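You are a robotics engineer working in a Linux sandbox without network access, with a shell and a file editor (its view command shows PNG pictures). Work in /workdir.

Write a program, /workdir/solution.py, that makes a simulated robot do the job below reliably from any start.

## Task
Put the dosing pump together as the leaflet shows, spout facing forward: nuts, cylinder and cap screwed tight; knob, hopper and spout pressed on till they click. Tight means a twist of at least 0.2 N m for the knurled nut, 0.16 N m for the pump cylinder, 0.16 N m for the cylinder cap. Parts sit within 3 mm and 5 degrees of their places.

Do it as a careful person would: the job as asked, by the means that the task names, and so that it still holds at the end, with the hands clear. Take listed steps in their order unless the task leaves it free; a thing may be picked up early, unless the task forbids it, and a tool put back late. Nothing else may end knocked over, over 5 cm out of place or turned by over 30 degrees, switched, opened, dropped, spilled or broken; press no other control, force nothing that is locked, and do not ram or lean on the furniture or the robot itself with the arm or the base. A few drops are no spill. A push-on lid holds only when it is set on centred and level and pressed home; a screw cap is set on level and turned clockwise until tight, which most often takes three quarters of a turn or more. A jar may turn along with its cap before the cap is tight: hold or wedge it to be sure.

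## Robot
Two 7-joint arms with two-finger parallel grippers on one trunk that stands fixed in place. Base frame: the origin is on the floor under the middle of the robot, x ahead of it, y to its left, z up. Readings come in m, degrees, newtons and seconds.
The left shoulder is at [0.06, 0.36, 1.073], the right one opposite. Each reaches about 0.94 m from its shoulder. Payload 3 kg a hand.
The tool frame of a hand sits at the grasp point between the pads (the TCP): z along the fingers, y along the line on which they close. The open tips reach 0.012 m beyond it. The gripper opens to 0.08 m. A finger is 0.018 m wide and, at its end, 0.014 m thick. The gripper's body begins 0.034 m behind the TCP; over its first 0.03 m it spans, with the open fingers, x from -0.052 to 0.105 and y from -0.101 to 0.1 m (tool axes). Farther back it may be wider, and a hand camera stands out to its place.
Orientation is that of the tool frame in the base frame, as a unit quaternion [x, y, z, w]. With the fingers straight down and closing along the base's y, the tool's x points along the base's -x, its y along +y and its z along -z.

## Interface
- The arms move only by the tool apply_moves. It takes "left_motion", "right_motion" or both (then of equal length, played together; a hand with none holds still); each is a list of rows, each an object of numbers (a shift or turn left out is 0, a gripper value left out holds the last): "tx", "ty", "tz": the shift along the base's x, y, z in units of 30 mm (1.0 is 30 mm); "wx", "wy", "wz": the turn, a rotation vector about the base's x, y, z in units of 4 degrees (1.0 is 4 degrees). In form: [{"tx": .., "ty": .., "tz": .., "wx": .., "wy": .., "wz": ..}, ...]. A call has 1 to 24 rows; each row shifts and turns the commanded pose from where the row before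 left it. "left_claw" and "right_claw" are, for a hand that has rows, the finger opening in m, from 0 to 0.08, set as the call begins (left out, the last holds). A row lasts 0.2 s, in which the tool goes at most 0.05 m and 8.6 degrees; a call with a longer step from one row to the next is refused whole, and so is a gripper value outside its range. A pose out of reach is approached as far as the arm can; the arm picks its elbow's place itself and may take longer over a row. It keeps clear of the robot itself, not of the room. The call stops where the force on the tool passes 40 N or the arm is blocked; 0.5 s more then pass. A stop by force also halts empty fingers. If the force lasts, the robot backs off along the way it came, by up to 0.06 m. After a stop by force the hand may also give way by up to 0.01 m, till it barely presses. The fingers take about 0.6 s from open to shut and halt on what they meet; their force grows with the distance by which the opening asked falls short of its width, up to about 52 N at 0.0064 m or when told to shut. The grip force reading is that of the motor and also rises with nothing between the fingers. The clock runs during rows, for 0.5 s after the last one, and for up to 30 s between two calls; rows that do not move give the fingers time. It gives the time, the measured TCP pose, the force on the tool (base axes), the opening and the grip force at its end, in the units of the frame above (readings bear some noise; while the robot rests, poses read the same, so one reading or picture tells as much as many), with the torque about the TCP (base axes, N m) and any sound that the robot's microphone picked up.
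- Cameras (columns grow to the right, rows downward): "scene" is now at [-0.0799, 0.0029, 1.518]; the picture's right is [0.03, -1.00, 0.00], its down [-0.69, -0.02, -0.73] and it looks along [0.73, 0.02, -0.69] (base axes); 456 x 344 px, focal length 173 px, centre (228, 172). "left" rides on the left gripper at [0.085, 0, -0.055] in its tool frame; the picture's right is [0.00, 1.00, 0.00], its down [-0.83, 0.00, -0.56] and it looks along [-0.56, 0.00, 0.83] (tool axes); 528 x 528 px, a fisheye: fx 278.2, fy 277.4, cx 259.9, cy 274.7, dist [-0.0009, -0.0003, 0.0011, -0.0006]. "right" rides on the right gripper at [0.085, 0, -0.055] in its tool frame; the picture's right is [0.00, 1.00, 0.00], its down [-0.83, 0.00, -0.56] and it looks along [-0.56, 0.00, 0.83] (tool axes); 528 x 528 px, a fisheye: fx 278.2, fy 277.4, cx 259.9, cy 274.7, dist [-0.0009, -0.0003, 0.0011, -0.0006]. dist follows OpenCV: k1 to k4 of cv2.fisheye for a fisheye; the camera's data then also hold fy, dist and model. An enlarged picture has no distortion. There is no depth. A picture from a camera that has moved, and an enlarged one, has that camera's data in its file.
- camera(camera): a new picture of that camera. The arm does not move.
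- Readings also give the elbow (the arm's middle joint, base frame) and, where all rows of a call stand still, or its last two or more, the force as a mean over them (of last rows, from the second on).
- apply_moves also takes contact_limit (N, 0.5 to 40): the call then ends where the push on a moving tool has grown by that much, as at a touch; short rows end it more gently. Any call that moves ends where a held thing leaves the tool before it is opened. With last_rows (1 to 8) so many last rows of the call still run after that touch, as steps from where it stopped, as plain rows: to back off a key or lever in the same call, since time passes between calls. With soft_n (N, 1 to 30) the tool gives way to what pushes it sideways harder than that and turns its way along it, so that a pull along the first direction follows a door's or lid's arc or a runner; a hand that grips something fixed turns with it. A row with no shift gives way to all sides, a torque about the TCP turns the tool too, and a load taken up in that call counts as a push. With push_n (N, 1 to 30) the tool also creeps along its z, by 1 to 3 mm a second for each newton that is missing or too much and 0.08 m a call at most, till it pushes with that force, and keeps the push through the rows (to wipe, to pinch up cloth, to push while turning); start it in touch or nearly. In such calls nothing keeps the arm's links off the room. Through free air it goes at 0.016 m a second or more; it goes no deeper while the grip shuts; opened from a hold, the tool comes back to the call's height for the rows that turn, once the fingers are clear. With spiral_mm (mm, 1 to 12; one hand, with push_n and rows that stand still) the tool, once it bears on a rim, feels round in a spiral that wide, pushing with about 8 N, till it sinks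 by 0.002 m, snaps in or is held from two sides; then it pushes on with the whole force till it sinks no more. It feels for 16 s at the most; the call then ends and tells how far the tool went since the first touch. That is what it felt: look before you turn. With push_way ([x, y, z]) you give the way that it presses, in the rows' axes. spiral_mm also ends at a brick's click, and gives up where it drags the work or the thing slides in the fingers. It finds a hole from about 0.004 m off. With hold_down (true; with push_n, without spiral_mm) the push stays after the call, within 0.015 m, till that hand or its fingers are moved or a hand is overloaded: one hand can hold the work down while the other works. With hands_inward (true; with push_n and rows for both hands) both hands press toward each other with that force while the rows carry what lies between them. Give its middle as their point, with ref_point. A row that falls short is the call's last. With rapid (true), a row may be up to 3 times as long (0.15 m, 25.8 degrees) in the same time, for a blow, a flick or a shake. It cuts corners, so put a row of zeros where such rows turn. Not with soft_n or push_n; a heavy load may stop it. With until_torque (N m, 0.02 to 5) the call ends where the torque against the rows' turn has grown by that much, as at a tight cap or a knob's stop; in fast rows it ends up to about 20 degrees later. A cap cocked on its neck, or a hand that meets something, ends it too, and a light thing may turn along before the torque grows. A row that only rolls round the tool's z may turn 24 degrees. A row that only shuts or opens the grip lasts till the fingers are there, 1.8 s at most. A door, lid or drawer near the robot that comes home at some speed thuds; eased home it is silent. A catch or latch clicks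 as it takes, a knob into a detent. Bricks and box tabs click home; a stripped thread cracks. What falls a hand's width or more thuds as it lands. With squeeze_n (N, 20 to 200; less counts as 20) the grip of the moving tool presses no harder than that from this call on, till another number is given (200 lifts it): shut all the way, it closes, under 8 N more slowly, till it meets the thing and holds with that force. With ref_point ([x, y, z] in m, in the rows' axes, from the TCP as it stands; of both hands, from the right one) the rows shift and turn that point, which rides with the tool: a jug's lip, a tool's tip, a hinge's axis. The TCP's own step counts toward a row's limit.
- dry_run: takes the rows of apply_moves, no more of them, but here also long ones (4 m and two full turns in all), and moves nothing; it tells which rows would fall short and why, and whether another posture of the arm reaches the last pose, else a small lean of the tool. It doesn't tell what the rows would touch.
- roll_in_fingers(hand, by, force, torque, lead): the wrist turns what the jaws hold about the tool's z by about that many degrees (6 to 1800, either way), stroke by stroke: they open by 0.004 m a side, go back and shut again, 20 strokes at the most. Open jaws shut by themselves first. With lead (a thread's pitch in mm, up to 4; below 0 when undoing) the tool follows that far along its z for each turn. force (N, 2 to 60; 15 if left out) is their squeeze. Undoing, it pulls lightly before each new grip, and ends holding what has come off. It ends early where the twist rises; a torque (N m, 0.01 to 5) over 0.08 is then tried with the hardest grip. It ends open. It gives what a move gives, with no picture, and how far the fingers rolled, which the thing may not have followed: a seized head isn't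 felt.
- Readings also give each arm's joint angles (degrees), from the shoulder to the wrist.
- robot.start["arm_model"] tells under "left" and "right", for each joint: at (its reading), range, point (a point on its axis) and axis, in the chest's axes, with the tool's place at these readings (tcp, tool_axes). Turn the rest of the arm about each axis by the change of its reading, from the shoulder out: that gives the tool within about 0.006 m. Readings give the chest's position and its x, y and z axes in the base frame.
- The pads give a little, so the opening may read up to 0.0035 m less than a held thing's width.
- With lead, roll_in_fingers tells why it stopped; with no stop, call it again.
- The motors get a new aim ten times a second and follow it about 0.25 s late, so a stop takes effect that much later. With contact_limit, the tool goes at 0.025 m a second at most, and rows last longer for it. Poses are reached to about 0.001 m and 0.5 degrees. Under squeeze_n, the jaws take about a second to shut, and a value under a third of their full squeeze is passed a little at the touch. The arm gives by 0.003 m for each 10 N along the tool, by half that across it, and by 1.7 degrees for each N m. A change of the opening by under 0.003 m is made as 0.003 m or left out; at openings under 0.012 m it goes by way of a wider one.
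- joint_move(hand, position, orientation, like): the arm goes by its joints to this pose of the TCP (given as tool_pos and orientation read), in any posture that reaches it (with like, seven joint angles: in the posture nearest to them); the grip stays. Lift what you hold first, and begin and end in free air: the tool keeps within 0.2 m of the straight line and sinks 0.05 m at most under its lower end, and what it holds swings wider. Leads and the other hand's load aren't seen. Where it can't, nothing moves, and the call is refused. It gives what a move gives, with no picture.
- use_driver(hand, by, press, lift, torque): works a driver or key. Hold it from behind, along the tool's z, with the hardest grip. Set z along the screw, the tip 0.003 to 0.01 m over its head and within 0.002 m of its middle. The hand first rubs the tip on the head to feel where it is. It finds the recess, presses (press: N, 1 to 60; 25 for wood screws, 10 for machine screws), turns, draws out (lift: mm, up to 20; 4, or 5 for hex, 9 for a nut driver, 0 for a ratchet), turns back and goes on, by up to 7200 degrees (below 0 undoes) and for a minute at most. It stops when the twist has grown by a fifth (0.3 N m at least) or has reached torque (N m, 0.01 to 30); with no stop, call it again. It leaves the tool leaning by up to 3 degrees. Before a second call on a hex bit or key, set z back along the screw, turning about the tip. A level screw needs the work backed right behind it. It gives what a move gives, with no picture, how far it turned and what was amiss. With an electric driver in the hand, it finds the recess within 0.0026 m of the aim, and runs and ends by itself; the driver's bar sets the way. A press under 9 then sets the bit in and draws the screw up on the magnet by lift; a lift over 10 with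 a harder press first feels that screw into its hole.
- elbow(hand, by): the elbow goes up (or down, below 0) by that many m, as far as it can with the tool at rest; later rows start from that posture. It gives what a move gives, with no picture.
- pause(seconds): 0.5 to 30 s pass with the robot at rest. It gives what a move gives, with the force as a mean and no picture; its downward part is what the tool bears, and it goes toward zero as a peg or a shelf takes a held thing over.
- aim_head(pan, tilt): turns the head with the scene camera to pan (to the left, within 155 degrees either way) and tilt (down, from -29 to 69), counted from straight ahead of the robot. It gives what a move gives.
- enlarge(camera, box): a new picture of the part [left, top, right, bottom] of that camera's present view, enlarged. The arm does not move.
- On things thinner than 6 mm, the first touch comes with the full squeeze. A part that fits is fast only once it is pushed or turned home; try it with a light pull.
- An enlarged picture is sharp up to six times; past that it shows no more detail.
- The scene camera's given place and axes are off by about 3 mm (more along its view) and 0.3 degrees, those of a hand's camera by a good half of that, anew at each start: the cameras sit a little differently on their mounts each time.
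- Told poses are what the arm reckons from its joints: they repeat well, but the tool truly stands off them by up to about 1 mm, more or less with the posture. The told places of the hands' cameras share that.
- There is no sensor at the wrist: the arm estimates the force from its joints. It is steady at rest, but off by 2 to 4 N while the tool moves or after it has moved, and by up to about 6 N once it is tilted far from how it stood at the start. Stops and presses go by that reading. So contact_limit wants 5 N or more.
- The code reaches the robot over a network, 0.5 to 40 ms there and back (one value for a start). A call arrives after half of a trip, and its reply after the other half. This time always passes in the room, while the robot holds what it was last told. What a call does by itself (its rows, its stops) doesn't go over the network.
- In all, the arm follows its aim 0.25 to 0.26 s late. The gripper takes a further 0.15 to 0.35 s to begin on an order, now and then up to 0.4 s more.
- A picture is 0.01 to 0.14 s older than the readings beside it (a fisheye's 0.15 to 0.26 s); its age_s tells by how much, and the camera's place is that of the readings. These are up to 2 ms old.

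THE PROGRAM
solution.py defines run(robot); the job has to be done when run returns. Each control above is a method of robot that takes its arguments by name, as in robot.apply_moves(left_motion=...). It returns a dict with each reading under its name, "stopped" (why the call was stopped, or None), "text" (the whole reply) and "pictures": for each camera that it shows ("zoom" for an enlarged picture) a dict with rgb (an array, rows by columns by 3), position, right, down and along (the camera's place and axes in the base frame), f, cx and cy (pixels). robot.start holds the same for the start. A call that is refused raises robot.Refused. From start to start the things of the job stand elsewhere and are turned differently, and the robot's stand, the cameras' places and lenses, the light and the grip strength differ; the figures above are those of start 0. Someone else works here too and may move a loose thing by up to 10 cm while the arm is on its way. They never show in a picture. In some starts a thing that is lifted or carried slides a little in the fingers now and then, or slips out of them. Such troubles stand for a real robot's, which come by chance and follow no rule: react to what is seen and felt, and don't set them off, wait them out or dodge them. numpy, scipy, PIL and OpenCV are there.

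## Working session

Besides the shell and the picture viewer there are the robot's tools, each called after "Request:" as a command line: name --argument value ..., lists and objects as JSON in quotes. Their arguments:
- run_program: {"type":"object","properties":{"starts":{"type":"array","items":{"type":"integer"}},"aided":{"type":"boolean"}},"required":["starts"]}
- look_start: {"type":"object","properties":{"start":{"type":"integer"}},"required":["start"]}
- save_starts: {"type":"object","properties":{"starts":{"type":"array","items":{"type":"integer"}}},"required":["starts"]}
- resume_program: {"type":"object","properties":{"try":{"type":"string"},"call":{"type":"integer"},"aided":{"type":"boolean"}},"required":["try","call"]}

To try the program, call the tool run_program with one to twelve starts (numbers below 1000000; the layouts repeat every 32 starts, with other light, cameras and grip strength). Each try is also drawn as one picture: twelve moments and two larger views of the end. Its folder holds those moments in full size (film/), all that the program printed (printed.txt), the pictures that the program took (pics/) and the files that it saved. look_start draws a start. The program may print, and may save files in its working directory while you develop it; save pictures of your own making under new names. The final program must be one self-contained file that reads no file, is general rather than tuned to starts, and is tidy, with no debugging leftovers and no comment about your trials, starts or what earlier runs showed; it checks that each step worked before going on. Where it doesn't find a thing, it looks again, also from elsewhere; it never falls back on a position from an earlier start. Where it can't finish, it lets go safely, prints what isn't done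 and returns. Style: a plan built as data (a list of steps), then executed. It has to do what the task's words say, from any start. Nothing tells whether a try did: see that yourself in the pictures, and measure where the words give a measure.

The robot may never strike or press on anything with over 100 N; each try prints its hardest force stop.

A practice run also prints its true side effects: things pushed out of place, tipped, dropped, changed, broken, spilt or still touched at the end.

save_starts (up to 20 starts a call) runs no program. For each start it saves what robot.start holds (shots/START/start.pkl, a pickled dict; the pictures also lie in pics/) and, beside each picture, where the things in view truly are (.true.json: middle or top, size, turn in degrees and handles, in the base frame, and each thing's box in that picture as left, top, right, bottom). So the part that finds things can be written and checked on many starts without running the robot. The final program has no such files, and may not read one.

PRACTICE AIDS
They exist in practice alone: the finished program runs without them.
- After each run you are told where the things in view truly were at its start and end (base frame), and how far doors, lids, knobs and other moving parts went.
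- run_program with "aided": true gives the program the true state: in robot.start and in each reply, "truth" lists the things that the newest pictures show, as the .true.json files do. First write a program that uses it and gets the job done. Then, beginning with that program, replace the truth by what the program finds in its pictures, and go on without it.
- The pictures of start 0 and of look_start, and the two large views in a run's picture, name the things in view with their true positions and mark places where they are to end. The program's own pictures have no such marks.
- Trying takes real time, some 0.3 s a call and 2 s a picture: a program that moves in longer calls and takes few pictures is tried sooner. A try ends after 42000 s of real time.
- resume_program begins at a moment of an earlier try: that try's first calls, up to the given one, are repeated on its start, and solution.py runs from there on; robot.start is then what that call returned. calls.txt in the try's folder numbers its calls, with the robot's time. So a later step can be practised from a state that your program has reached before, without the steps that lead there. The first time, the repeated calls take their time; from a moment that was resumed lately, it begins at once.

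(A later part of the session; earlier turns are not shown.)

View /tmp/m.png

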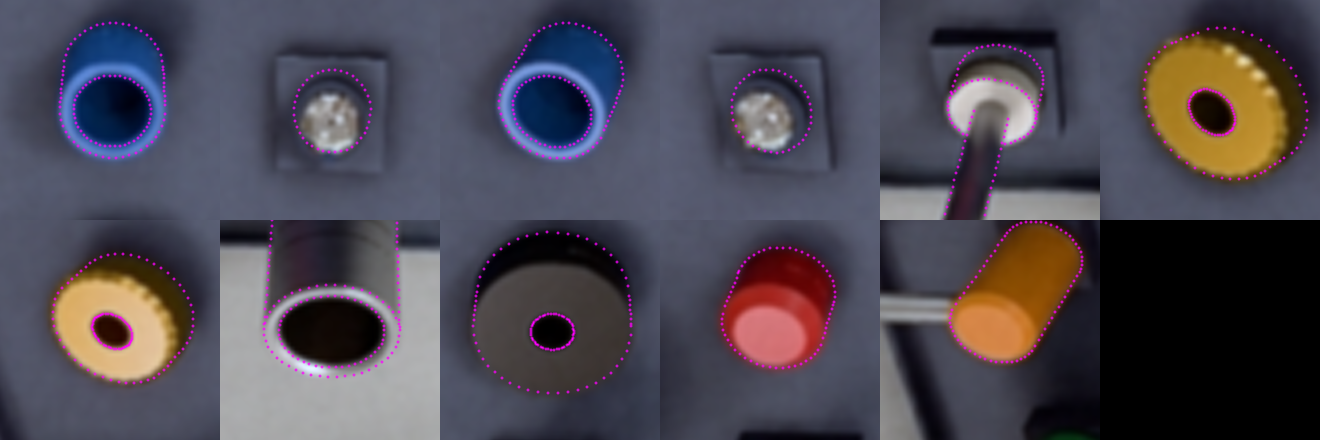

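```bash
cd /workdir && ls -la . dev tools data && cat dev/p1_vision.py
```

```text
.:
total 44
drwxr-xr-x  9 agent agent 4096 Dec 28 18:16 .
drwxr-xr-x 22 root  root  4096 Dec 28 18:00 ..
drwxr-xr-x  4 agent agent 4096 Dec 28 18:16 data
drwxr-xr-x  2 agent agent 4096 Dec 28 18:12 dev
drwxr-xr-x  2 agent agent 4096 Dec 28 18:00 pics
drwxr-xr-x 19 agent agent 4096 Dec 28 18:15 runs
drwxr-xr-x 34 agent agent 4096 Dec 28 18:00 shots
-rw-r--r--  1 agent agent 2245 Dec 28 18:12 solution.py
drwxr-xr-x  3 agent agent 4096 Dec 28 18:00 start0
drwxr-xr-x  2 agent agent 4096 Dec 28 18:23 tools

data:
total 16
drwxr-xr-x  4 agent agent 4096 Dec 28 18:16 .
drwxr-xr-x  9 agent agent 4096 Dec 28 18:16 ..
drwxr-xr-x  2 agent agent 4096 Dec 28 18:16 cal
drwxr-xr-x 13 agent agent 4096 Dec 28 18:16 survey

dev:
total 56
drwxr-xr-x 2 agent agent  4096 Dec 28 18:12 .
drwxr-xr-x 9 agent agent  4096 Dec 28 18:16 ..
-rw-r--r-- 1 agent agent  1875 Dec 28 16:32 base.py
-rw-r--r-- 1 agent agent   928 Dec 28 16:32 e1.py
-rw-r--r-- 1 agent agent  1606 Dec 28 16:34 e2.py
-rw-r--r-- 1 agent agent  1435 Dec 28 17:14 e3.py
-rw-r--r-- 1 agent agent  1380 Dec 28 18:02 e4.py
-rw-r--r-- 1 agent agent   370 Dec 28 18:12 e5.py
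-rw-r--r-- 1 agent agent 22947 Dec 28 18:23 p1_vision.py

tools:
total 32
drwxr-xr-x 2 agent agent 4096 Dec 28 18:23 .
drwxr-xr-x 9 agent agent 4096 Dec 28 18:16 ..
-rw-r--r-- 1 agent agent  901 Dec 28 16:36 cam.py
-rw-r--r-- 1 agent agent  973 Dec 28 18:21 common.py
-rw-r--r-- 1 agent agent 1360 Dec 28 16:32 kin.py
-rwxr-xr-x 1 agent agent   76 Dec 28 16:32 mk.sh
-rw-r--r-- 1 agent agent  580 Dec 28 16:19 mont.py
-rw-r--r-- 1 agent agent  955 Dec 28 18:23 t_detect.py
"""Assembles the dosing pump: the plan is the list PLAN at the end, run() works through it."""
from dataclasses import dataclass, field

import cv2
import numpy as np
from scipy.optimize import least_squares
from scipy.spatial.transform import Rotation

MM = 1e-3
TABLE = 0.740
UP = np.array([0.0, 0.0, 1.0])


# ---------------------------------------------------------------- frames

def frame(position=(0, 0, 0), rotation=None):
    pose = np.eye(4)
    pose[:3, 3] = position
    if rotation is not None:
        pose[:3, :3] = rotation
    return pose


def turn(axis, degrees):
    return Rotation.from_euler(axis, degrees, degrees=True).as_matrix()


def upright(position, yaw=0.0):
    return frame(position, turn("z", yaw))


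def twist(step):
    """The pose made by a shift (m) and a rotation vector (degrees)."""
    return frame(step[:3], cv2.Rodrigues(np.radians(np.asarray(step[3:], float)))[0])


def moved(pose, points):
    return np.asarray(points, float) @ pose[:3, :3].T + pose[:3, 3]


def inverse(pose):
    return frame(-pose[:3, :3].T @ pose[:3, 3], pose[:3, :3].T)


def place_of(pose):
    return pose[:3, 3].copy()


def yaw_of(pose):
    return float(np.degrees(np.arctan2(pose[1, 0], pose[0, 0])))


def tilt_of(pose):
    return float(np.degrees(np.arccos(np.clip(pose[2, 2], -1, 1))))


def wrapped(degrees, period=360.0):
    return (degrees + period / 2) % period - period / 2


def apart(a, b):
    """The level distance of two points."""
    return float(np.hypot(a[0] - b[0], a[1] - b[1]))


def circle(count):
    angles = (np.arange(count) + 0.5) * 2 * np.pi / count
    return np.stack([np.cos(angles), np.sin(angles), 0 * angles], 1)


# ---------------------------------------------------------------- pictures

class Picture:
    """A camera picture, scaled so that the table top is white, and where it was taken from."""

    def __init__(self, data, mount=np.zeros(6), white=(185.0, 175.0, 165.0)):
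        u, _, vt = np.linalg.svd(np.array([data["right"], data["down"], data["along"]]).T)
        self.told = frame(data["position"], u @ vt)
        self.pose = self.told @ twist(mount)
        self.focal = np.array([data["f"], data.get("fy", data["f"])])
        self.centre = np.array([data["cx"], data["cy"]]) - 0.5
        self.dist = data.get("dist") if data.get("model") == "fisheye" else None
        rgb = np.asarray(data["rgb"], np.float32) / np.float32(white)
        self.rgb = cv2.GaussianBlur(rgb, (0, 0), 0.7)

    @property
    def eye(self):
        return self.pose[:3, 3]

    def project(self, points, pose=None):
        pose = self.pose if pose is None else pose
        local = (points - pose[:3, 3]) @ pose[:3, :3]
        if self.dist is None:
            scale = 1 / np.maximum(local[..., 2], 1e-4)
        else:
            radius = np.hypot(local[..., 0], local[..., 1]) + 1e-12
            angle = np.arctan2(radius, local[..., 2])
            scale = angle * np.polyval([*self.dist[::-1], 1], angle ** 2) / radius
        return self.centre + self.focal * local[..., :2] * scale[..., None]

    def shows(self, pixels, border=3):
        size = np.array(self.rgb.shape[1::-1])
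        inside = ((pixels > border) & (pixels < size - 1 - border)).all(-1)
        if self.dist is not None:
            inside &= np.linalg.norm((pixels - self.centre) / self.focal, axis=-1) < 1.0
        return inside

    def sample(self, pixels):
        pixels = np.clip(pixels, -10, 2000).astype(np.float32)
        return cv2.remap(self.rgb, pixels[..., 0], pixels[..., 1], cv2.INTER_LINEAR,
                         borderMode=cv2.BORDER_REPLICATE)

    def plan(self, xs, ys, height):
        """The level plane at this height seen from above (rows along x), and where it shows."""
        grid = np.stack(np.broadcast_arrays(xs[:, None], ys[None, :], height), -1)
        pixels = self.project(grid)
        return self.sample(pixels), self.shows(pixels)


# Hue and its tolerance (degrees), then the ranges of saturation and of value.
COLOURS = {
    "teal": (192, 16, (0.09, 0.7), (0.25, 0.95)),
    "navy": (228, 16, (0.14, 0.4), (0.2, 0.85)),
    "white": (0, 999, (0.0, 0.1), (0.95, 2.0)),
    "grey": (0, 999, (0.0, 0.12), (0.6, 2.0)),
    "table": (0, 999, (0.0, 0.07), (0.75, 1.3)),
    "black": (0, 999, (0.0, 1.0), (0.0, 0.36)),
    "red": (-3, 11, (0.28, 1.0), (0.3, 2.0)),
    "scarlet": (8, 9, (0.45, 1.0), (0.5, 2.0)),
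    "orange": (24, 9, (0.22, 1.0), (0.4, 2.0)),
    "brass": (40, 9, (0.15, 1.0), (0.5, 2.0)),
    "green": (137, 18, (0.25, 1.0), (0.08, 1.3)),
    "blue": (218, 12, (0.42, 1.0), (0.3, 2.0)),
}


def likeness(rgb, colour):
    """How well pixels agree with a named colour, from 0 to 1."""
    hue, tolerance, saturations, values = COLOURS[colour]
    hsv = cv2.cvtColor(np.ascontiguousarray(rgb, np.float32), cv2.COLOR_RGB2HSV)
    misfit = (wrapped(hsv[..., 0] - hue) / tolerance) ** 4
    misfit += ((hsv[..., 1] - np.clip(hsv[..., 1], *saturations)) / 0.04) ** 2
    misfit += ((hsv[..., 2] - np.clip(hsv[..., 2], *values)) / 0.1) ** 2
    return np.exp(-0.5 * misfit).astype(np.float32)


# ---------------------------------------------------------------- shapes (sizes in mm)
# edges(eye) gives points on the edges that face the eye and the way each edge runs there;
# contains(points) tells which points lie inside, so that one shape can hide another.

class Lathe:
    """A turned solid; its profile of (radius, height) runs from below round the outside."""

    def __init__(self, profile, at=(0, 0, 0), rotation=None):
        self.profile = np.array(profile, float) * MM
        self.pose = frame(np.array(at) * MM, rotation)
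        self.back = inverse(self.pose)
        run = np.diff(self.profile, axis=0)
        self.lengths = np.linalg.norm(run, axis=1)
        self.normals = run[:, ::-1] * [1, -1] / self.lengths[:, None]
        self.cell = 0.2 * MM
        corners = np.round(self.profile / self.cell).astype(np.int32)
        mask = np.zeros(corners.max(0)[::-1] + 4, np.uint8)
        cv2.fillPoly(mask, [corners], 1)
        self.mask = cv2.erode(mask, np.ones((3, 3), np.uint8)) > 0

    def contains(self, points):
        local = moved(self.back, points)
        row = np.round(local[..., 2] / self.cell).astype(int)
        column = np.round(np.hypot(local[..., 0], local[..., 1]) / self.cell).astype(int)
        rows, columns = self.mask.shape
        return (row > 0) & self.mask[np.clip(row, 0, rows - 1), np.minimum(column, columns - 1)]

    def edges(self, eye):
        eye = moved(self.back, eye)
        ring = circle(48)
        points, ways = [np.zeros((0, 3))], [np.zeros((0, 3))]
        facing = [n[0] * (ring @ eye - r) + n[1] * (eye[2] - z) > 0
                  for n, (r, z) in zip(self.normals, self.profile)]
        for i in range(1, len(self.profile) - 1):
            before, after = self.normals[i - 1], self.normals[i]
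            if before[0] * after[1] - before[1] * after[0] < 0:
                continue
            seen = facing[i - 1] != facing[i]
            if before @ after < 0.3:
                seen = facing[i - 1] | facing[i]
            points.append(ring[seen] * self.profile[i, 0] + UP * self.profile[i, 1])
            ways.append(np.cross(UP, ring[seen]))
        for n, start, end, length in zip(self.normals, self.profile, self.profile[1:], self.lengths):
            if n[0] < 0.05:
                continue
            cosine = (start[0] - n[1] * (eye[2] - start[1]) / n[0]) / (np.hypot(*eye[:2]) + 1e-9)
            if abs(cosine) >= 1:
                continue
            count = int(np.ceil(length / (2.5 * MM)))
            along = start + (end - start) * ((np.arange(count) + 0.5) / count)[:, None]
            for side in (-1, 1):
                angle = np.arctan2(eye[1], eye[0]) + side * np.arccos(cosine)
                axes = np.array([[np.cos(angle), np.sin(angle), 0], UP])
                points.append(along @ axes)
                ways.append(np.tile((end - start) @ axes / length, (count, 1)))
        return moved(self.pose, np.vstack(points)), np.vstack(ways) @ self.pose[:3, :3].T


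class Ball:
    def __init__(self, radius):
        self.radius = radius * MM

    def contains(self, points):
        return np.linalg.norm(points - UP * self.radius, axis=-1) < 0.95 * self.radius

    def edges(self, eye):
        sight = eye - UP * self.radius
        share = self.radius / np.linalg.norm(sight)
        ring = circle(40)[:, :2] @ np.linalg.svd(sight[None])[2][1:]
        points = UP * self.radius + share ** 2 * sight + ring * self.radius * np.sqrt(1 - share ** 2)
        return points, np.cross(sight / np.linalg.norm(sight), ring)


class Slab:
    """A box, or with no height a painted patch; of a box only the outline counts as edges."""

    def __init__(self, size, at=(0, 0, 0)):
        self.size, self.at = np.array(size) * MM, np.array(at) * MM

    def contains(self, points):
        return (np.abs(points - self.at - UP * self.size[2] / 2) < self.size / 2 - 0.3 * MM).all(-1)

    def edges(self, eye):
        points, ways = [], []
        for out, way in ((0, 1), (1, 0)):
            count = int(self.size[way] / (4 * MM))
            for side in (-1, 1):
                line = np.zeros((count, 3))
                line[:, way] = ((np.arange(count) + 0.5) / count - 0.5) * (self.size[way] - 2 * MM)
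                line[:, out] = side * self.size[out] / 2
                if side * (eye - self.at)[out] < self.size[out] / 2 + 2 * MM:
                    line[:, 2] = self.size[2]
                points.append(line + self.at)
                ways.append(np.tile(np.eye(3)[way], (count, 1)))
        return np.vstack(points), np.vstack(ways)


class Rim:
    """The mouth of a hole, or a painted circle, in a level face."""

    def __init__(self, diameter, at):
        self.radius, self.at = diameter * MM / 2, np.array(at) * MM

    def contains(self, points):
        return np.zeros(points.shape[:-1], bool)

    def edges(self, eye):
        ring = circle(int(np.clip(self.radius * 2 * np.pi / (2 * MM), 20, 40)))
        return self.at + ring * self.radius, np.cross(UP, ring)


def dots(colour, radius, at):
    return colour, (circle(12) * radius + at) * MM


def stripes(colour, length, offsets, height):
    xs = np.linspace(-length / 2, length / 2, 15)
    return colour, np.array([(x, y, height) for x in xs for y in offsets]) * MM


@dataclass
class Model:
    """How a kind of part looks. Its origin is the middle of its foot; sizes are in m."""
    shapes: list
    paint: list          # colours and points that bear them
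    face: float          # height of the level face by which it is first found
    height: float
    radius: float
    length: float = 0.0  # of a flat part, along its x
    period: float = 0.0  # the turn after which it looks the same; 0 if it is round

    def edges(self, eye, hidden=None):
        found = [shape.edges(eye) for shape in self.shapes]
        points, ways = np.vstack([f[0] for f in found]), np.vstack([f[1] for f in found])
        seen = self.visible(points, eye, hidden)
        return points[seen], ways[seen]

    def visible(self, points, eye, hidden=None):
        sight = eye - points
        sight /= np.linalg.norm(sight, axis=1, keepdims=True)
        rays = points[:, None] + sight[:, None] * (np.geomspace(1, 90, 40) * MM)[None, :, None]
        blocked = np.any([shape.contains(rays) for shape in self.shapes], 0)
        if hidden is not None:
            blocked |= hidden(rays)
        return ~blocked.any(1)


STUD, PORT = 93, 55


def plate(height, rims, paint, period):
    holes = [Rim(diameter, (x, 0, height)) for x, diameter in rims + [(-STUD, 9.2), (STUD, 9.2)]]
    return Model([Slab((216, 48, height))] + holes, paint, height * MM, height * MM, 24 * MM, 216 * MM, period)


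def turned(profile, paint, face):
    radius, height = np.max(profile, 0) * MM
    return Model([Lathe(profile)], paint, face * MM, height, radius)


STUD_PROFILE = [(0, 0), (4, 0), (4, 65.5), (2.5, 67), (0, 67)]
POCKETS = [(-PORT, 24.7), (0, 11.6), (PORT, 24.7)]
NOZZLE = 48
MODELS = {
    "stand": Model([Slab((240, 120, 12)), Slab((36, 22, 0), (-PORT, -44, 12)), Slab((36, 22, 0), (PORT, -44, 12)),
                    Lathe(STUD_PROFILE, (-STUD, 0, 12)), Lathe(STUD_PROFILE, (STUD, 0, 12))],
                   [stripes("teal", 220, (-20, 20, 50), 12), dots("green", 9, (-PORT, -44, 12)),
                    dots("orange", 9, (PORT, -44, 12))], 12 * MM, 12 * MM, 60 * MM, 240 * MM, 360),
    "block": plate(30, POCKETS, [stripes("white", 200, (-18, 18), 30)], 180),
    "gasket": plate(3, POCKETS, [stripes("scarlet", 200, (-18, 18), 3)], 180),
    "cover": plate(20, [(-PORT, 36), (0, 24.6), (PORT, 33), (PORT, 13.4)],
                   [stripes("grey", 200, (-21, 21), 20), dots("green", 14, (-PORT, 0, 20)),
                    dots("orange", 12, (PORT, 0, 20))], 360),
    "seat": turned([(0, 0), (11, 0), (12, 1), (12, 23.4), (11.4, 24), (8.8, 24), (8.8, 6), (0, 6)],
                   [dots("blue", 10.2, (0, 0, 24))], 24),
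    "ball": Model([Ball(8)], [dots("grey", 3, (0, 0, 16)), dots("navy", 11.5, (0, 0, 6))], 8 * MM, 16 * MM, 8 * MM),
    "nut": turned([(0, 0), (9, 0), (9, 5), (13.5, 5), (13.5, 17), (12.5, 18), (4.4, 18), (4.4, 1), (0, 1)],
                  [dots("brass", 9, (0, 0, 18))], 18),
    "cylinder": turned([(0, 10), (17, 10), (17, 76), (13.2, 76), (13.2, 14), (0, 14)],
                       [dots("black", 6, (0, 0, 76)), dots("grey", 15, (0, 0, 76))], 76),
    "piston": turned([(0, 0), (11.5, 0), (12.5, 1), (12.5, 16), (5, 16), (5, 90), (4, 90), (4, 99), (3, 100), (0, 100)],
                     [dots("white", 9, (0, 0, 16))], 16),
    "cap": turned([(0, 0), (20.5, 0), (20.5, 15.3), (19.8, 16), (5.6, 16), (5.6, 1), (0, 1)],
                  [dots("black", 13, (0, 0, 16))], 16),
    "knob": turned([(0, 0), (13, 0), (13, 18), (9.5, 22), (0, 22)], [dots("red", 6, (0, 0, 22)), dots("red", 13.2, (0, 0, 13))], 20),
    "hopper": turned([(0, 10), (11, 10), (11, 34), (28, 60), (28, 92), (26, 92), (26, 61), (0, 35)],
                     [dots("green", 18, (0, 0, 92))], 92),
    "spout": turned([(0, 10), (10, 10), (10, 43), (9, 44), (0, 44)], [dots("orange", 5, (0, 0, 44)), dots("orange", 1, (0, 0, 44))], 44),
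}


# ---------------------------------------------------------------- finding and measuring

@dataclass
class Sighting:
    pose: np.ndarray
    support: float   # share of the model's edges that the picture bears out
    colour: float    # how well its colours agree
    mount: np.ndarray = field(default_factory=lambda: np.zeros(6))

    @property
    def score(self):
        return self.support * min(1.0, self.colour / 0.6)


def edges_in(picture, model, pose, hidden):
    """The model's edge points that the picture shows, their pixels, normals and pixels per m."""
    screen = None if hidden is None else lambda points: hidden(moved(pose, points))
    points, ways = model.edges(moved(inverse(pose), picture.eye), screen)
    pixels = picture.project(moved(pose, points))
    runs = picture.project(moved(pose, points + 0.1 * MM * ways)) - pixels
    normals = runs[:, ::-1] * [1, -1] / (np.linalg.norm(runs, axis=1, keepdims=True) + 1e-9)
    scale = picture.focal[0] / np.linalg.norm(moved(pose, points) - picture.eye, axis=1)
    shown = picture.shows(pixels)
    return points[shown], pixels[shown], normals[shown], scale[shown]


def contrast_across(picture, pixels, normals, offsets):
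    """How fast the colour changes across each edge point, at each offset (pixels) from it."""
    line = pixels[:, None] + normals[:, None] * offsets[None, :, None]
    aside = (normals[:, ::-1] * [1, -1])[:, None]
    colours = sum(picture.sample(line + step * aside) for step in (-1.2, 0, 1.2)) / 3
    return np.linalg.norm(np.gradient(colours, offsets, axis=1), axis=-1)


def best_shift(picture, pixels, normals, reach):
    """The shift of the whole outline (pixels) that lays it on the most contrast."""
    step = max(1.0, reach / 14)
    steps = np.arange(-np.ceil(reach / step), np.ceil(reach / step) + 1) * step
    shifts = np.stack(np.meshgrid(steps, steps), -1).reshape(-1, 2)
    lines = pixels[None] + shifts[:, None]
    gap = normals * max(1.0, 0.7 * step)
    contrast = np.linalg.norm(picture.sample(lines + gap) - picture.sample(lines - gap), axis=-1)
    return shifts[np.argmax((contrast / (contrast + 0.15)).mean(1))]


def match_edges(picture, model, pose, hidden, reach, slide):
    """For each edge point of the model, the nearest clear edge in the picture."""
    points, pixels, normals, scale = edges_in(picture, model, pose, hidden)
    if len(points) < 12:
        return None
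    if slide:
        pixels = pixels + best_shift(picture, pixels, normals, slide * np.median(scale))
    window = max(2.0, reach * np.median(scale))
    offsets = np.arange(-np.ceil(window) - 1, np.ceil(window) + 1.1, 0.5)
    contrast = contrast_across(picture, pixels, normals, offsets)
    left, middle, right = contrast[:, :-2], contrast[:, 1:-1], contrast[:, 2:]
    peaks = np.where((middle >= left) & (middle > right), middle, 0)
    best = np.argmax(peaks * np.exp(-(offsets[1:-1] / window) ** 2), 1)
    left, middle, right, peak = (a[np.arange(len(best)), best] for a in (left, middle, right, peaks))
    found = offsets[best + 1] + 0.25 * (right - left) / np.maximum(2 * middle - left - right, 1e-6) * (peak > 0)
    weight = np.clip((peak - 0.015) / 0.05, 0, 1)
    return points, pixels + normals * found[:, None], normals, scale, weight


def colour_agreement(picture, model, pose, hidden):
    screen = None if hidden is None else lambda points: hidden(moved(pose, points))
    marks = []
    for colour, points in model.paint:
        pixels = picture.project(moved(pose, points))
        seen = picture.shows(pixels) & model.visible(points, moved(inverse(pose), picture.eye), screen)
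        if seen.sum() >= 3:
            marks.append(likeness(picture.sample(pixels[seen][None]), colour).mean())
    return float(np.mean(marks) + np.min(marks)) / 2 if marks else 0.0


def standing(model):
    """How far a part that stands level may be from its guess: shifts (m) and turns (degrees)."""
    return np.array([10 * MM, 10 * MM, 0.3 * MM, 0.02, 0.02, 5 if model.period else 1e-3])


def fit(pictures, model, guess, spread=None, slide=3 * MM, hidden=None, mount_spread=None):
    """Moves the guess till the model's edges lie on the pictures'; may solve for the camera's mount too."""
    spread = standing(model) if spread is None else spread
    spreads = np.r_[spread, [] if mount_spread is None else mount_spread]

    def unpack(values):
        steps = values * spreads
        cameras = [p.pose if mount_spread is None else p.told @ twist(steps[6:]) for p in pictures]
        return guess @ twist(steps[:6]), cameras

    def misses(values, matches):
        pose, cameras = unpack(values)
        return [((picture.project(moved(pose, m[0]), camera) - m[1]) * m[2]).sum(1) / m[3]
                for picture, camera, m in zip(pictures, cameras, matches)]

    values = np.zeros(len(spreads))
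    for index, reach in enumerate(np.array([1.5, 1.5, 1.0, 0.6, 0.4]) * MM):
        pose, cameras = unpack(values)
        for picture, camera in zip(pictures, cameras):
            picture.pose = camera
        matches = [match_edges(p, model, pose, hidden, reach, slide if index == 0 else 0) for p in pictures]
        if any(m is None for m in matches):
            return Sighting(guess, 0.0, 0.0)
        weight = np.concatenate([m[4] for m in matches])
        grain = np.concatenate([np.maximum(0.3 * MM, 0.6 / m[3]) for m in matches])
        trust = weight
        for _ in range(3):
            def residuals(trial, trust=trust):
                return np.r_[np.concatenate(misses(trial, matches)) * np.sqrt(trust) / grain, trial]
            values = least_squares(residuals, values, method="lm", max_nfev=3 * len(values)).x
            miss = np.concatenate(misses(values, matches))
            trust = weight / (1 + (miss / np.maximum(0.4 * reach, 0.6 * grain)) ** 2) ** 2
    pose, _ = unpack(values)
    support = float((weight * np.exp(-0.5 * (miss / grain) ** 2)).mean())
    colour = float(np.mean([colour_agreement(p, model, pose, hidden) for p in pictures]))
    return Sighting(pose, support, colour, (values * spreads)[6:] if mount_spread is not None else np.zeros(6))


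def guesses(picture, model, area, foot, yaws, count):
    """The likeliest upright poses within area (x and y ranges), by the model's top face in a plan view."""
    cell = 2.5 * MM if model.length else 1.0 * MM
    half = int((max(model.length / 2 + 25 * MM, model.radius) + 6 * MM) / cell)
    xs, ys = (np.arange(low - half * cell, high + (half + 1) * cell, cell) for low, high in area)
    plan, shown = picture.plan(xs, ys, foot + model.face)
    plan = cv2.GaussianBlur(plan, (0, 0), 0.7)
    gx, gy = np.gradient(plan, axis=(0, 1))
    xx, yy, xy = (gx * gx).sum(-1), (gy * gy).sum(-1), (gx * gy).sum(-1)
    fields = [(xx - yy) / (xx + yy + 0.003), 2 * xy / (xx + yy + 0.003)]
    fields += [likeness(plan, colour) for colour, _ in model.paint]
    fields = [np.float32(f * shown) for f in fields]
    points, ways = model.edges(UP * 10)
    level = (np.abs(points[:, 2] - model.face) < 2.5 * MM) & (np.abs(ways[:, 2]) < 0.1)
    points, ways = points[level], ways[level]

    def matched(values, spots, weights):
        kernel = np.zeros((2 * half + 1, 2 * half + 1), np.float32)
        np.add.at(kernel, tuple((np.round(spots[:, :2] / cell).astype(int) + half).T), weights / len(spots))
        return cv2.filter2D(values, -1, kernel)[half:-half, half:-half]

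    scores = []
    for yaw in yaws:
        rotation = turn("z", yaw)
        double = 2 * (np.arctan2(ways[:, 1], ways[:, 0]) + np.radians(yaw + 90))
        spots = points @ rotation.T
        outline = matched(fields[0], spots, np.cos(double)) + matched(fields[1], spots, np.sin(double))
        colours = [matched(f, marks @ rotation.T, 1.0) for f, (_, marks) in zip(fields[2:], model.paint)]
        scores.append(np.maximum(outline, 0) * (0.05 + np.mean(colours, 0) + np.min(colours, 0)) / 2)
    best, which = np.max(scores, 0), np.argmax(scores, 0)
    found = []
    for _ in range(count):
        i, j = np.unravel_index(np.argmax(best), best.shape)
        if best[i, j] < 0.03:
            break
        found.append(upright((xs[i + half], ys[j + half], foot), yaws[which[i, j]]))
        cv2.circle(best, (int(j), int(i)), int(model.radius / cell), 0, -1)
    return found


def detect(picture, model, area, foot, yaws=None, count=3, hidden=None):
    """The sightings of a model that stands upright within area, best first."""
    if yaws is None:
        yaws = np.arange(0, model.period, 4.0) if model.period else [0.0]
    found = [fit([picture], model, guess, hidden=hidden) for guess in guesses(picture, model, area, foot, yaws, count)]
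    return sorted(found, key=lambda sighting: -sighting.score)
```

```bash
cd /workdir && cat dev/base.py && cat tools/common.py tools/kin.py tools/cam.py tools/t_detect.py tools/mk.sh tools/mont.py && nproc && free -g
```

```text
import numpy as np, cv2
from scipy.spatial.transform import Rotation as Rot
DOWN=np.array([[-1.,0,0],[0,1,0],[0,0,-1]])
def rz(a): return Rot.from_euler('z',a,degrees=True).as_matrix()
def ry(a): return Rot.from_euler('y',a,degrees=True).as_matrix()
def rx(a): return Rot.from_euler('x',a,degrees=True).as_matrix()
class Bot:
    def __init__(s,robot):
        s.r=robot; s.last=robot.start; s.n=0
    def call(s,name,**k):
        r=getattr(s.r,name)(**k); s.n+=1
        if 'left_tool_pos' in r: s.last=r
        return r
    def pos(s,h): return np.array(s.last[h+'_tool_pos'])
    def rot(s,h): return Rot.from_quat(s.last[h+'_orientation']).as_matrix()
    def rows(s,h,p=None,R=None,step=0.03,turn=7):
        d=np.zeros(3) if p is None else np.array(p)-s.pos(h)
        w=np.zeros(3) if R is None else np.degrees(Rot.from_matrix(R@s.rot(h).T).as_rotvec())
        n=max(1,int(np.ceil(max(np.linalg.norm(d)/step,np.linalg.norm(w)/turn))))
        return [dict(zip(['tx','ty','tz','wx','wy','wz'],map(float,np.r_[d/.03,w/4]/n)))]*n
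    def go(s,h,p=None,R=None,claw=None,step=0.03,turn=7,still=0,say=True,**k):
        rows=s.rows(h,p,R,step,turn)+[{}]*still
        if claw is not None: k[h+'_claw']=claw
        for i in range(0,len(rows),24):
            r=s.call('apply_moves',**{h+'_motion':rows[i:i+24]},**k)
            if r['stopped']: break
        if say: s.say(h,r)
        return r
    def say(s,h,r):
        extra=[l for l in r['text'].split('\n') if not l.startswith(('t:','left_','right_','left joints','right joints','chest','head'))]
        R=s.rot(h)
        print(s.n,h,'t',r['t'],'p',r[h+'_tool_pos'],'z',R[:,2].round(3),'F',r[h+'_force'],'T',r[h+'_wrist_torque'],'w',r[h+'_width'],r[h+'_finger_force'],'q',r[h+'_joint angles'],r['stopped'],extra)
    def truth(s,name,r=None):
        return [t for t in (r or s.last)['truth'] if t['name']==name]
import sys,glob,time,os; sys.path.insert(0,'/workdir/tools'); sys.path.insert(0,'/workdir/dev')
from cam import load
from kin import things,pickle
from p1_vision import *
np.set_printoptions(precision=2,suppress=True,linewidth=200)
def white(d):
    p=Picture(d,white=(1,1,1)); im,ok=p.plan(np.arange(.58,.9,.004),p.eye[1]+np.arange(-.3,.3,.004),TABLE)
    im=im[ok]; L=im.sum(1); return np.median(im[L>np.median(L)],0)
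def true_pose(t):
    c=np.array(t['centre']); n=t['name'].split()[1]
    if n=='spout': c=c+turn('z',t['yaw'])@[0.0046,0.0144,0]
    return upright([c[0],c[1],t['foot_top_z'][0] if n!='spout' else .745],t['yaw'] if MODELS[n].length else 0)
def draw(p,model,pose,im=None,hidden=None,k=1):
    if im is None: im=cv2.resize(np.clip(p.rgb*175,0,255).astype(np.uint8),None,fx=k,fy=k,interpolation=cv2.INTER_CUBIC)
    for q in edges_in(p,model,pose,hidden)[1]: cv2.circle(im,tuple(np.round((q+.5)*k-.5).astype(int).tolist()),1,(255,0,255),-1)
    return im
import pickle, json, numpy as np
from scipy.spatial.transform import Rotation as Rot
def things(i):
    T={}
    for c in ['scene','left','right']:
        for t in json.load(open(f'/workdir/shots/{i}/pics/000_{c}.true.json'))['things']:
            T[(t['name'],tuple(t['centre']))]=t
    return list(T.values())
if __name__=='__main__':
  for i in range(32):
    T=things(i)
    L=np.array([.06,.36]);R=np.array([.06,-.36])
    st=[t for t in T if t['name']=='pump stand'][0]
    c=np.array(st['centre'][:2]); u=np.array([np.cos(np.radians(st['yaw'])),np.sin(np.radians(st['yaw']))])
    d=lambda p,S:np.linalg.norm(np.array(p[:2])-S)
    s=f"{i:2d} standL {d(c,L):.2f} ({d(c+.09*u,L):.2f},{d(c-.09*u,L):.2f}) R {d(c,R):.2f} ({d(c+.09*u,R):.2f},{d(c-.09*u,R):.2f}) |"
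    for n,S in [('valve block',L),('pump cylinder',R),('pump piston',R),('pump hopper',R),('cylinder cap',R),('piston knob',R),('pump spout',R)]:
        t=[t for t in T if t['name']==n][0]
        s+=f" {n.split()[1]} {d(t['centre'],S):.2f}"
    cap=[t for t in T if t['name']=='cylinder cap'][0]; a=np.radians(cap['yaw']+90)
    M=np.array([[np.cos(a),np.sin(a)],[-np.sin(a),np.cos(a)]])
    print(s, ''.join(t['name'].split()[1][:2]+str(np.round(M@(np.array(t['centre'][:2])-cap['centre'][:2])/[.066,.076]).astype(int).tolist()).replace(' ','') for t in T[4:]), T[-1]['yaw']-cap['yaw'])
import json, numpy as np, cv2
def load(path):
    d=json.load(open(path[:-4]+'.json'))
    for k in ('position','right','down','along'): d[k]=np.array(d[k])
    d['rgb']=cv2.imread(path)[:,:,::-1].copy()
    return d
def project(pic,P):
    d=np.asarray(P,float)-pic['position']
    x,y,z=d@pic['right'],d@pic['down'],d@pic['along']
    if pic.get('model')=='fisheye':
        r=np.hypot(x,y)+1e-12; th=np.arctan2(r,z); k=pic['dist']
        s=th*(1+k[0]*th**2+k[1]*th**4+k[2]*th**6+k[3]*th**8)/r
    else: s=1/np.maximum(z,1e-6)
    return np.stack([pic['cx']+pic['f']*x*s,pic['cy']+pic.get('fy',pic['f'])*y*s],-1)
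def plane(pic,o,u,v,nu,nv,res):
    a=(np.arange(nu)-(nu-1)/2)*res; b=(np.arange(nv)-(nv-1)/2)*res
    P=np.array(o)+a[None,:,None]*np.array(u)+b[:,None,None]*np.array(v)
    uv=project(pic,P).astype(np.float32)-.5
    return cv2.remap(pic['rgb'],uv[...,0],uv[...,1],cv2.INTER_LINEAR)
import sys; sys.path.insert(0,'/workdir/tools')
from common import *
R={};TT={}
for i in sorted(map(int,os.listdir('/workdir/data/survey'))):
    fs=sorted(glob.glob(f'/workdir/data/survey/{i}/*.png')); D=[load(f) for f in fs]
    L=Picture(D[0],white=white(D[0])); Rr=Picture(D[int(sys.argv[1])],white=white(D[1]))
    T=things(i)
    for n,m in MODELS.items():
        if m.length: continue
        tr=[t for t in T if t['name'].split()[1]==n]
        t0=time.time()
        S=detect(Rr,m,((.57,.95),(-.47,.02)),.745,count=5)
        TT.setdefault(n,[]).append(time.time()-t0)
        good=[];bad=[0]
        for s in S:
            e=min(apart(s.pose[:3,3],true_pose(t)[:3,3]) for t in tr)
            if e<.009: good.append(s)
            else: bad.append(s.score)
        R.setdefault(n,[]).append(('/'.join('%d'%(100*g.score) for g in good[:len(tr)]) or '--')+'(%d)'%(100*max(bad)))
for n in R: print(f'{n:9s} {np.mean(TT[n]):.1f}s',' '.join(R[n]))
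#!/bin/bash
# mk.sh files... -> solution.py
cat "$@" > /workdir/solution.py
import sys, cv2, numpy as np
# mont.py out cols scale files...
out=sys.argv[1]; cols=int(sys.argv[2]); sc=float(sys.argv[3]); fs=sys.argv[4:]
ims=[cv2.resize(cv2.imread(f),None,fx=sc,fy=sc,interpolation=cv2.INTER_CUBIC if sc>1 else cv2.INTER_AREA) for f in fs]
h=max(i.shape[0] for i in ims); w=max(i.shape[1] for i in ims)
rows=(len(ims)+cols-1)//cols
M=np.zeros((rows*h,cols*w,3),np.uint8)
for k,i in enumerate(ims):
    cv2.putText(i,fs[k].split('/')[-1][:-4],(3,12),0,0.45,(0,255,255),1)
    M[k//cols*h:k//cols*h+i.shape[0],k%cols*w:k%cols*w+i.shape[1]]=i
cv2.imwrite(out,M)
2
               total        used        free      shared  buff/cache   available
Mem:               3           0           3           0           0           3
Swap:              0           0           0
```

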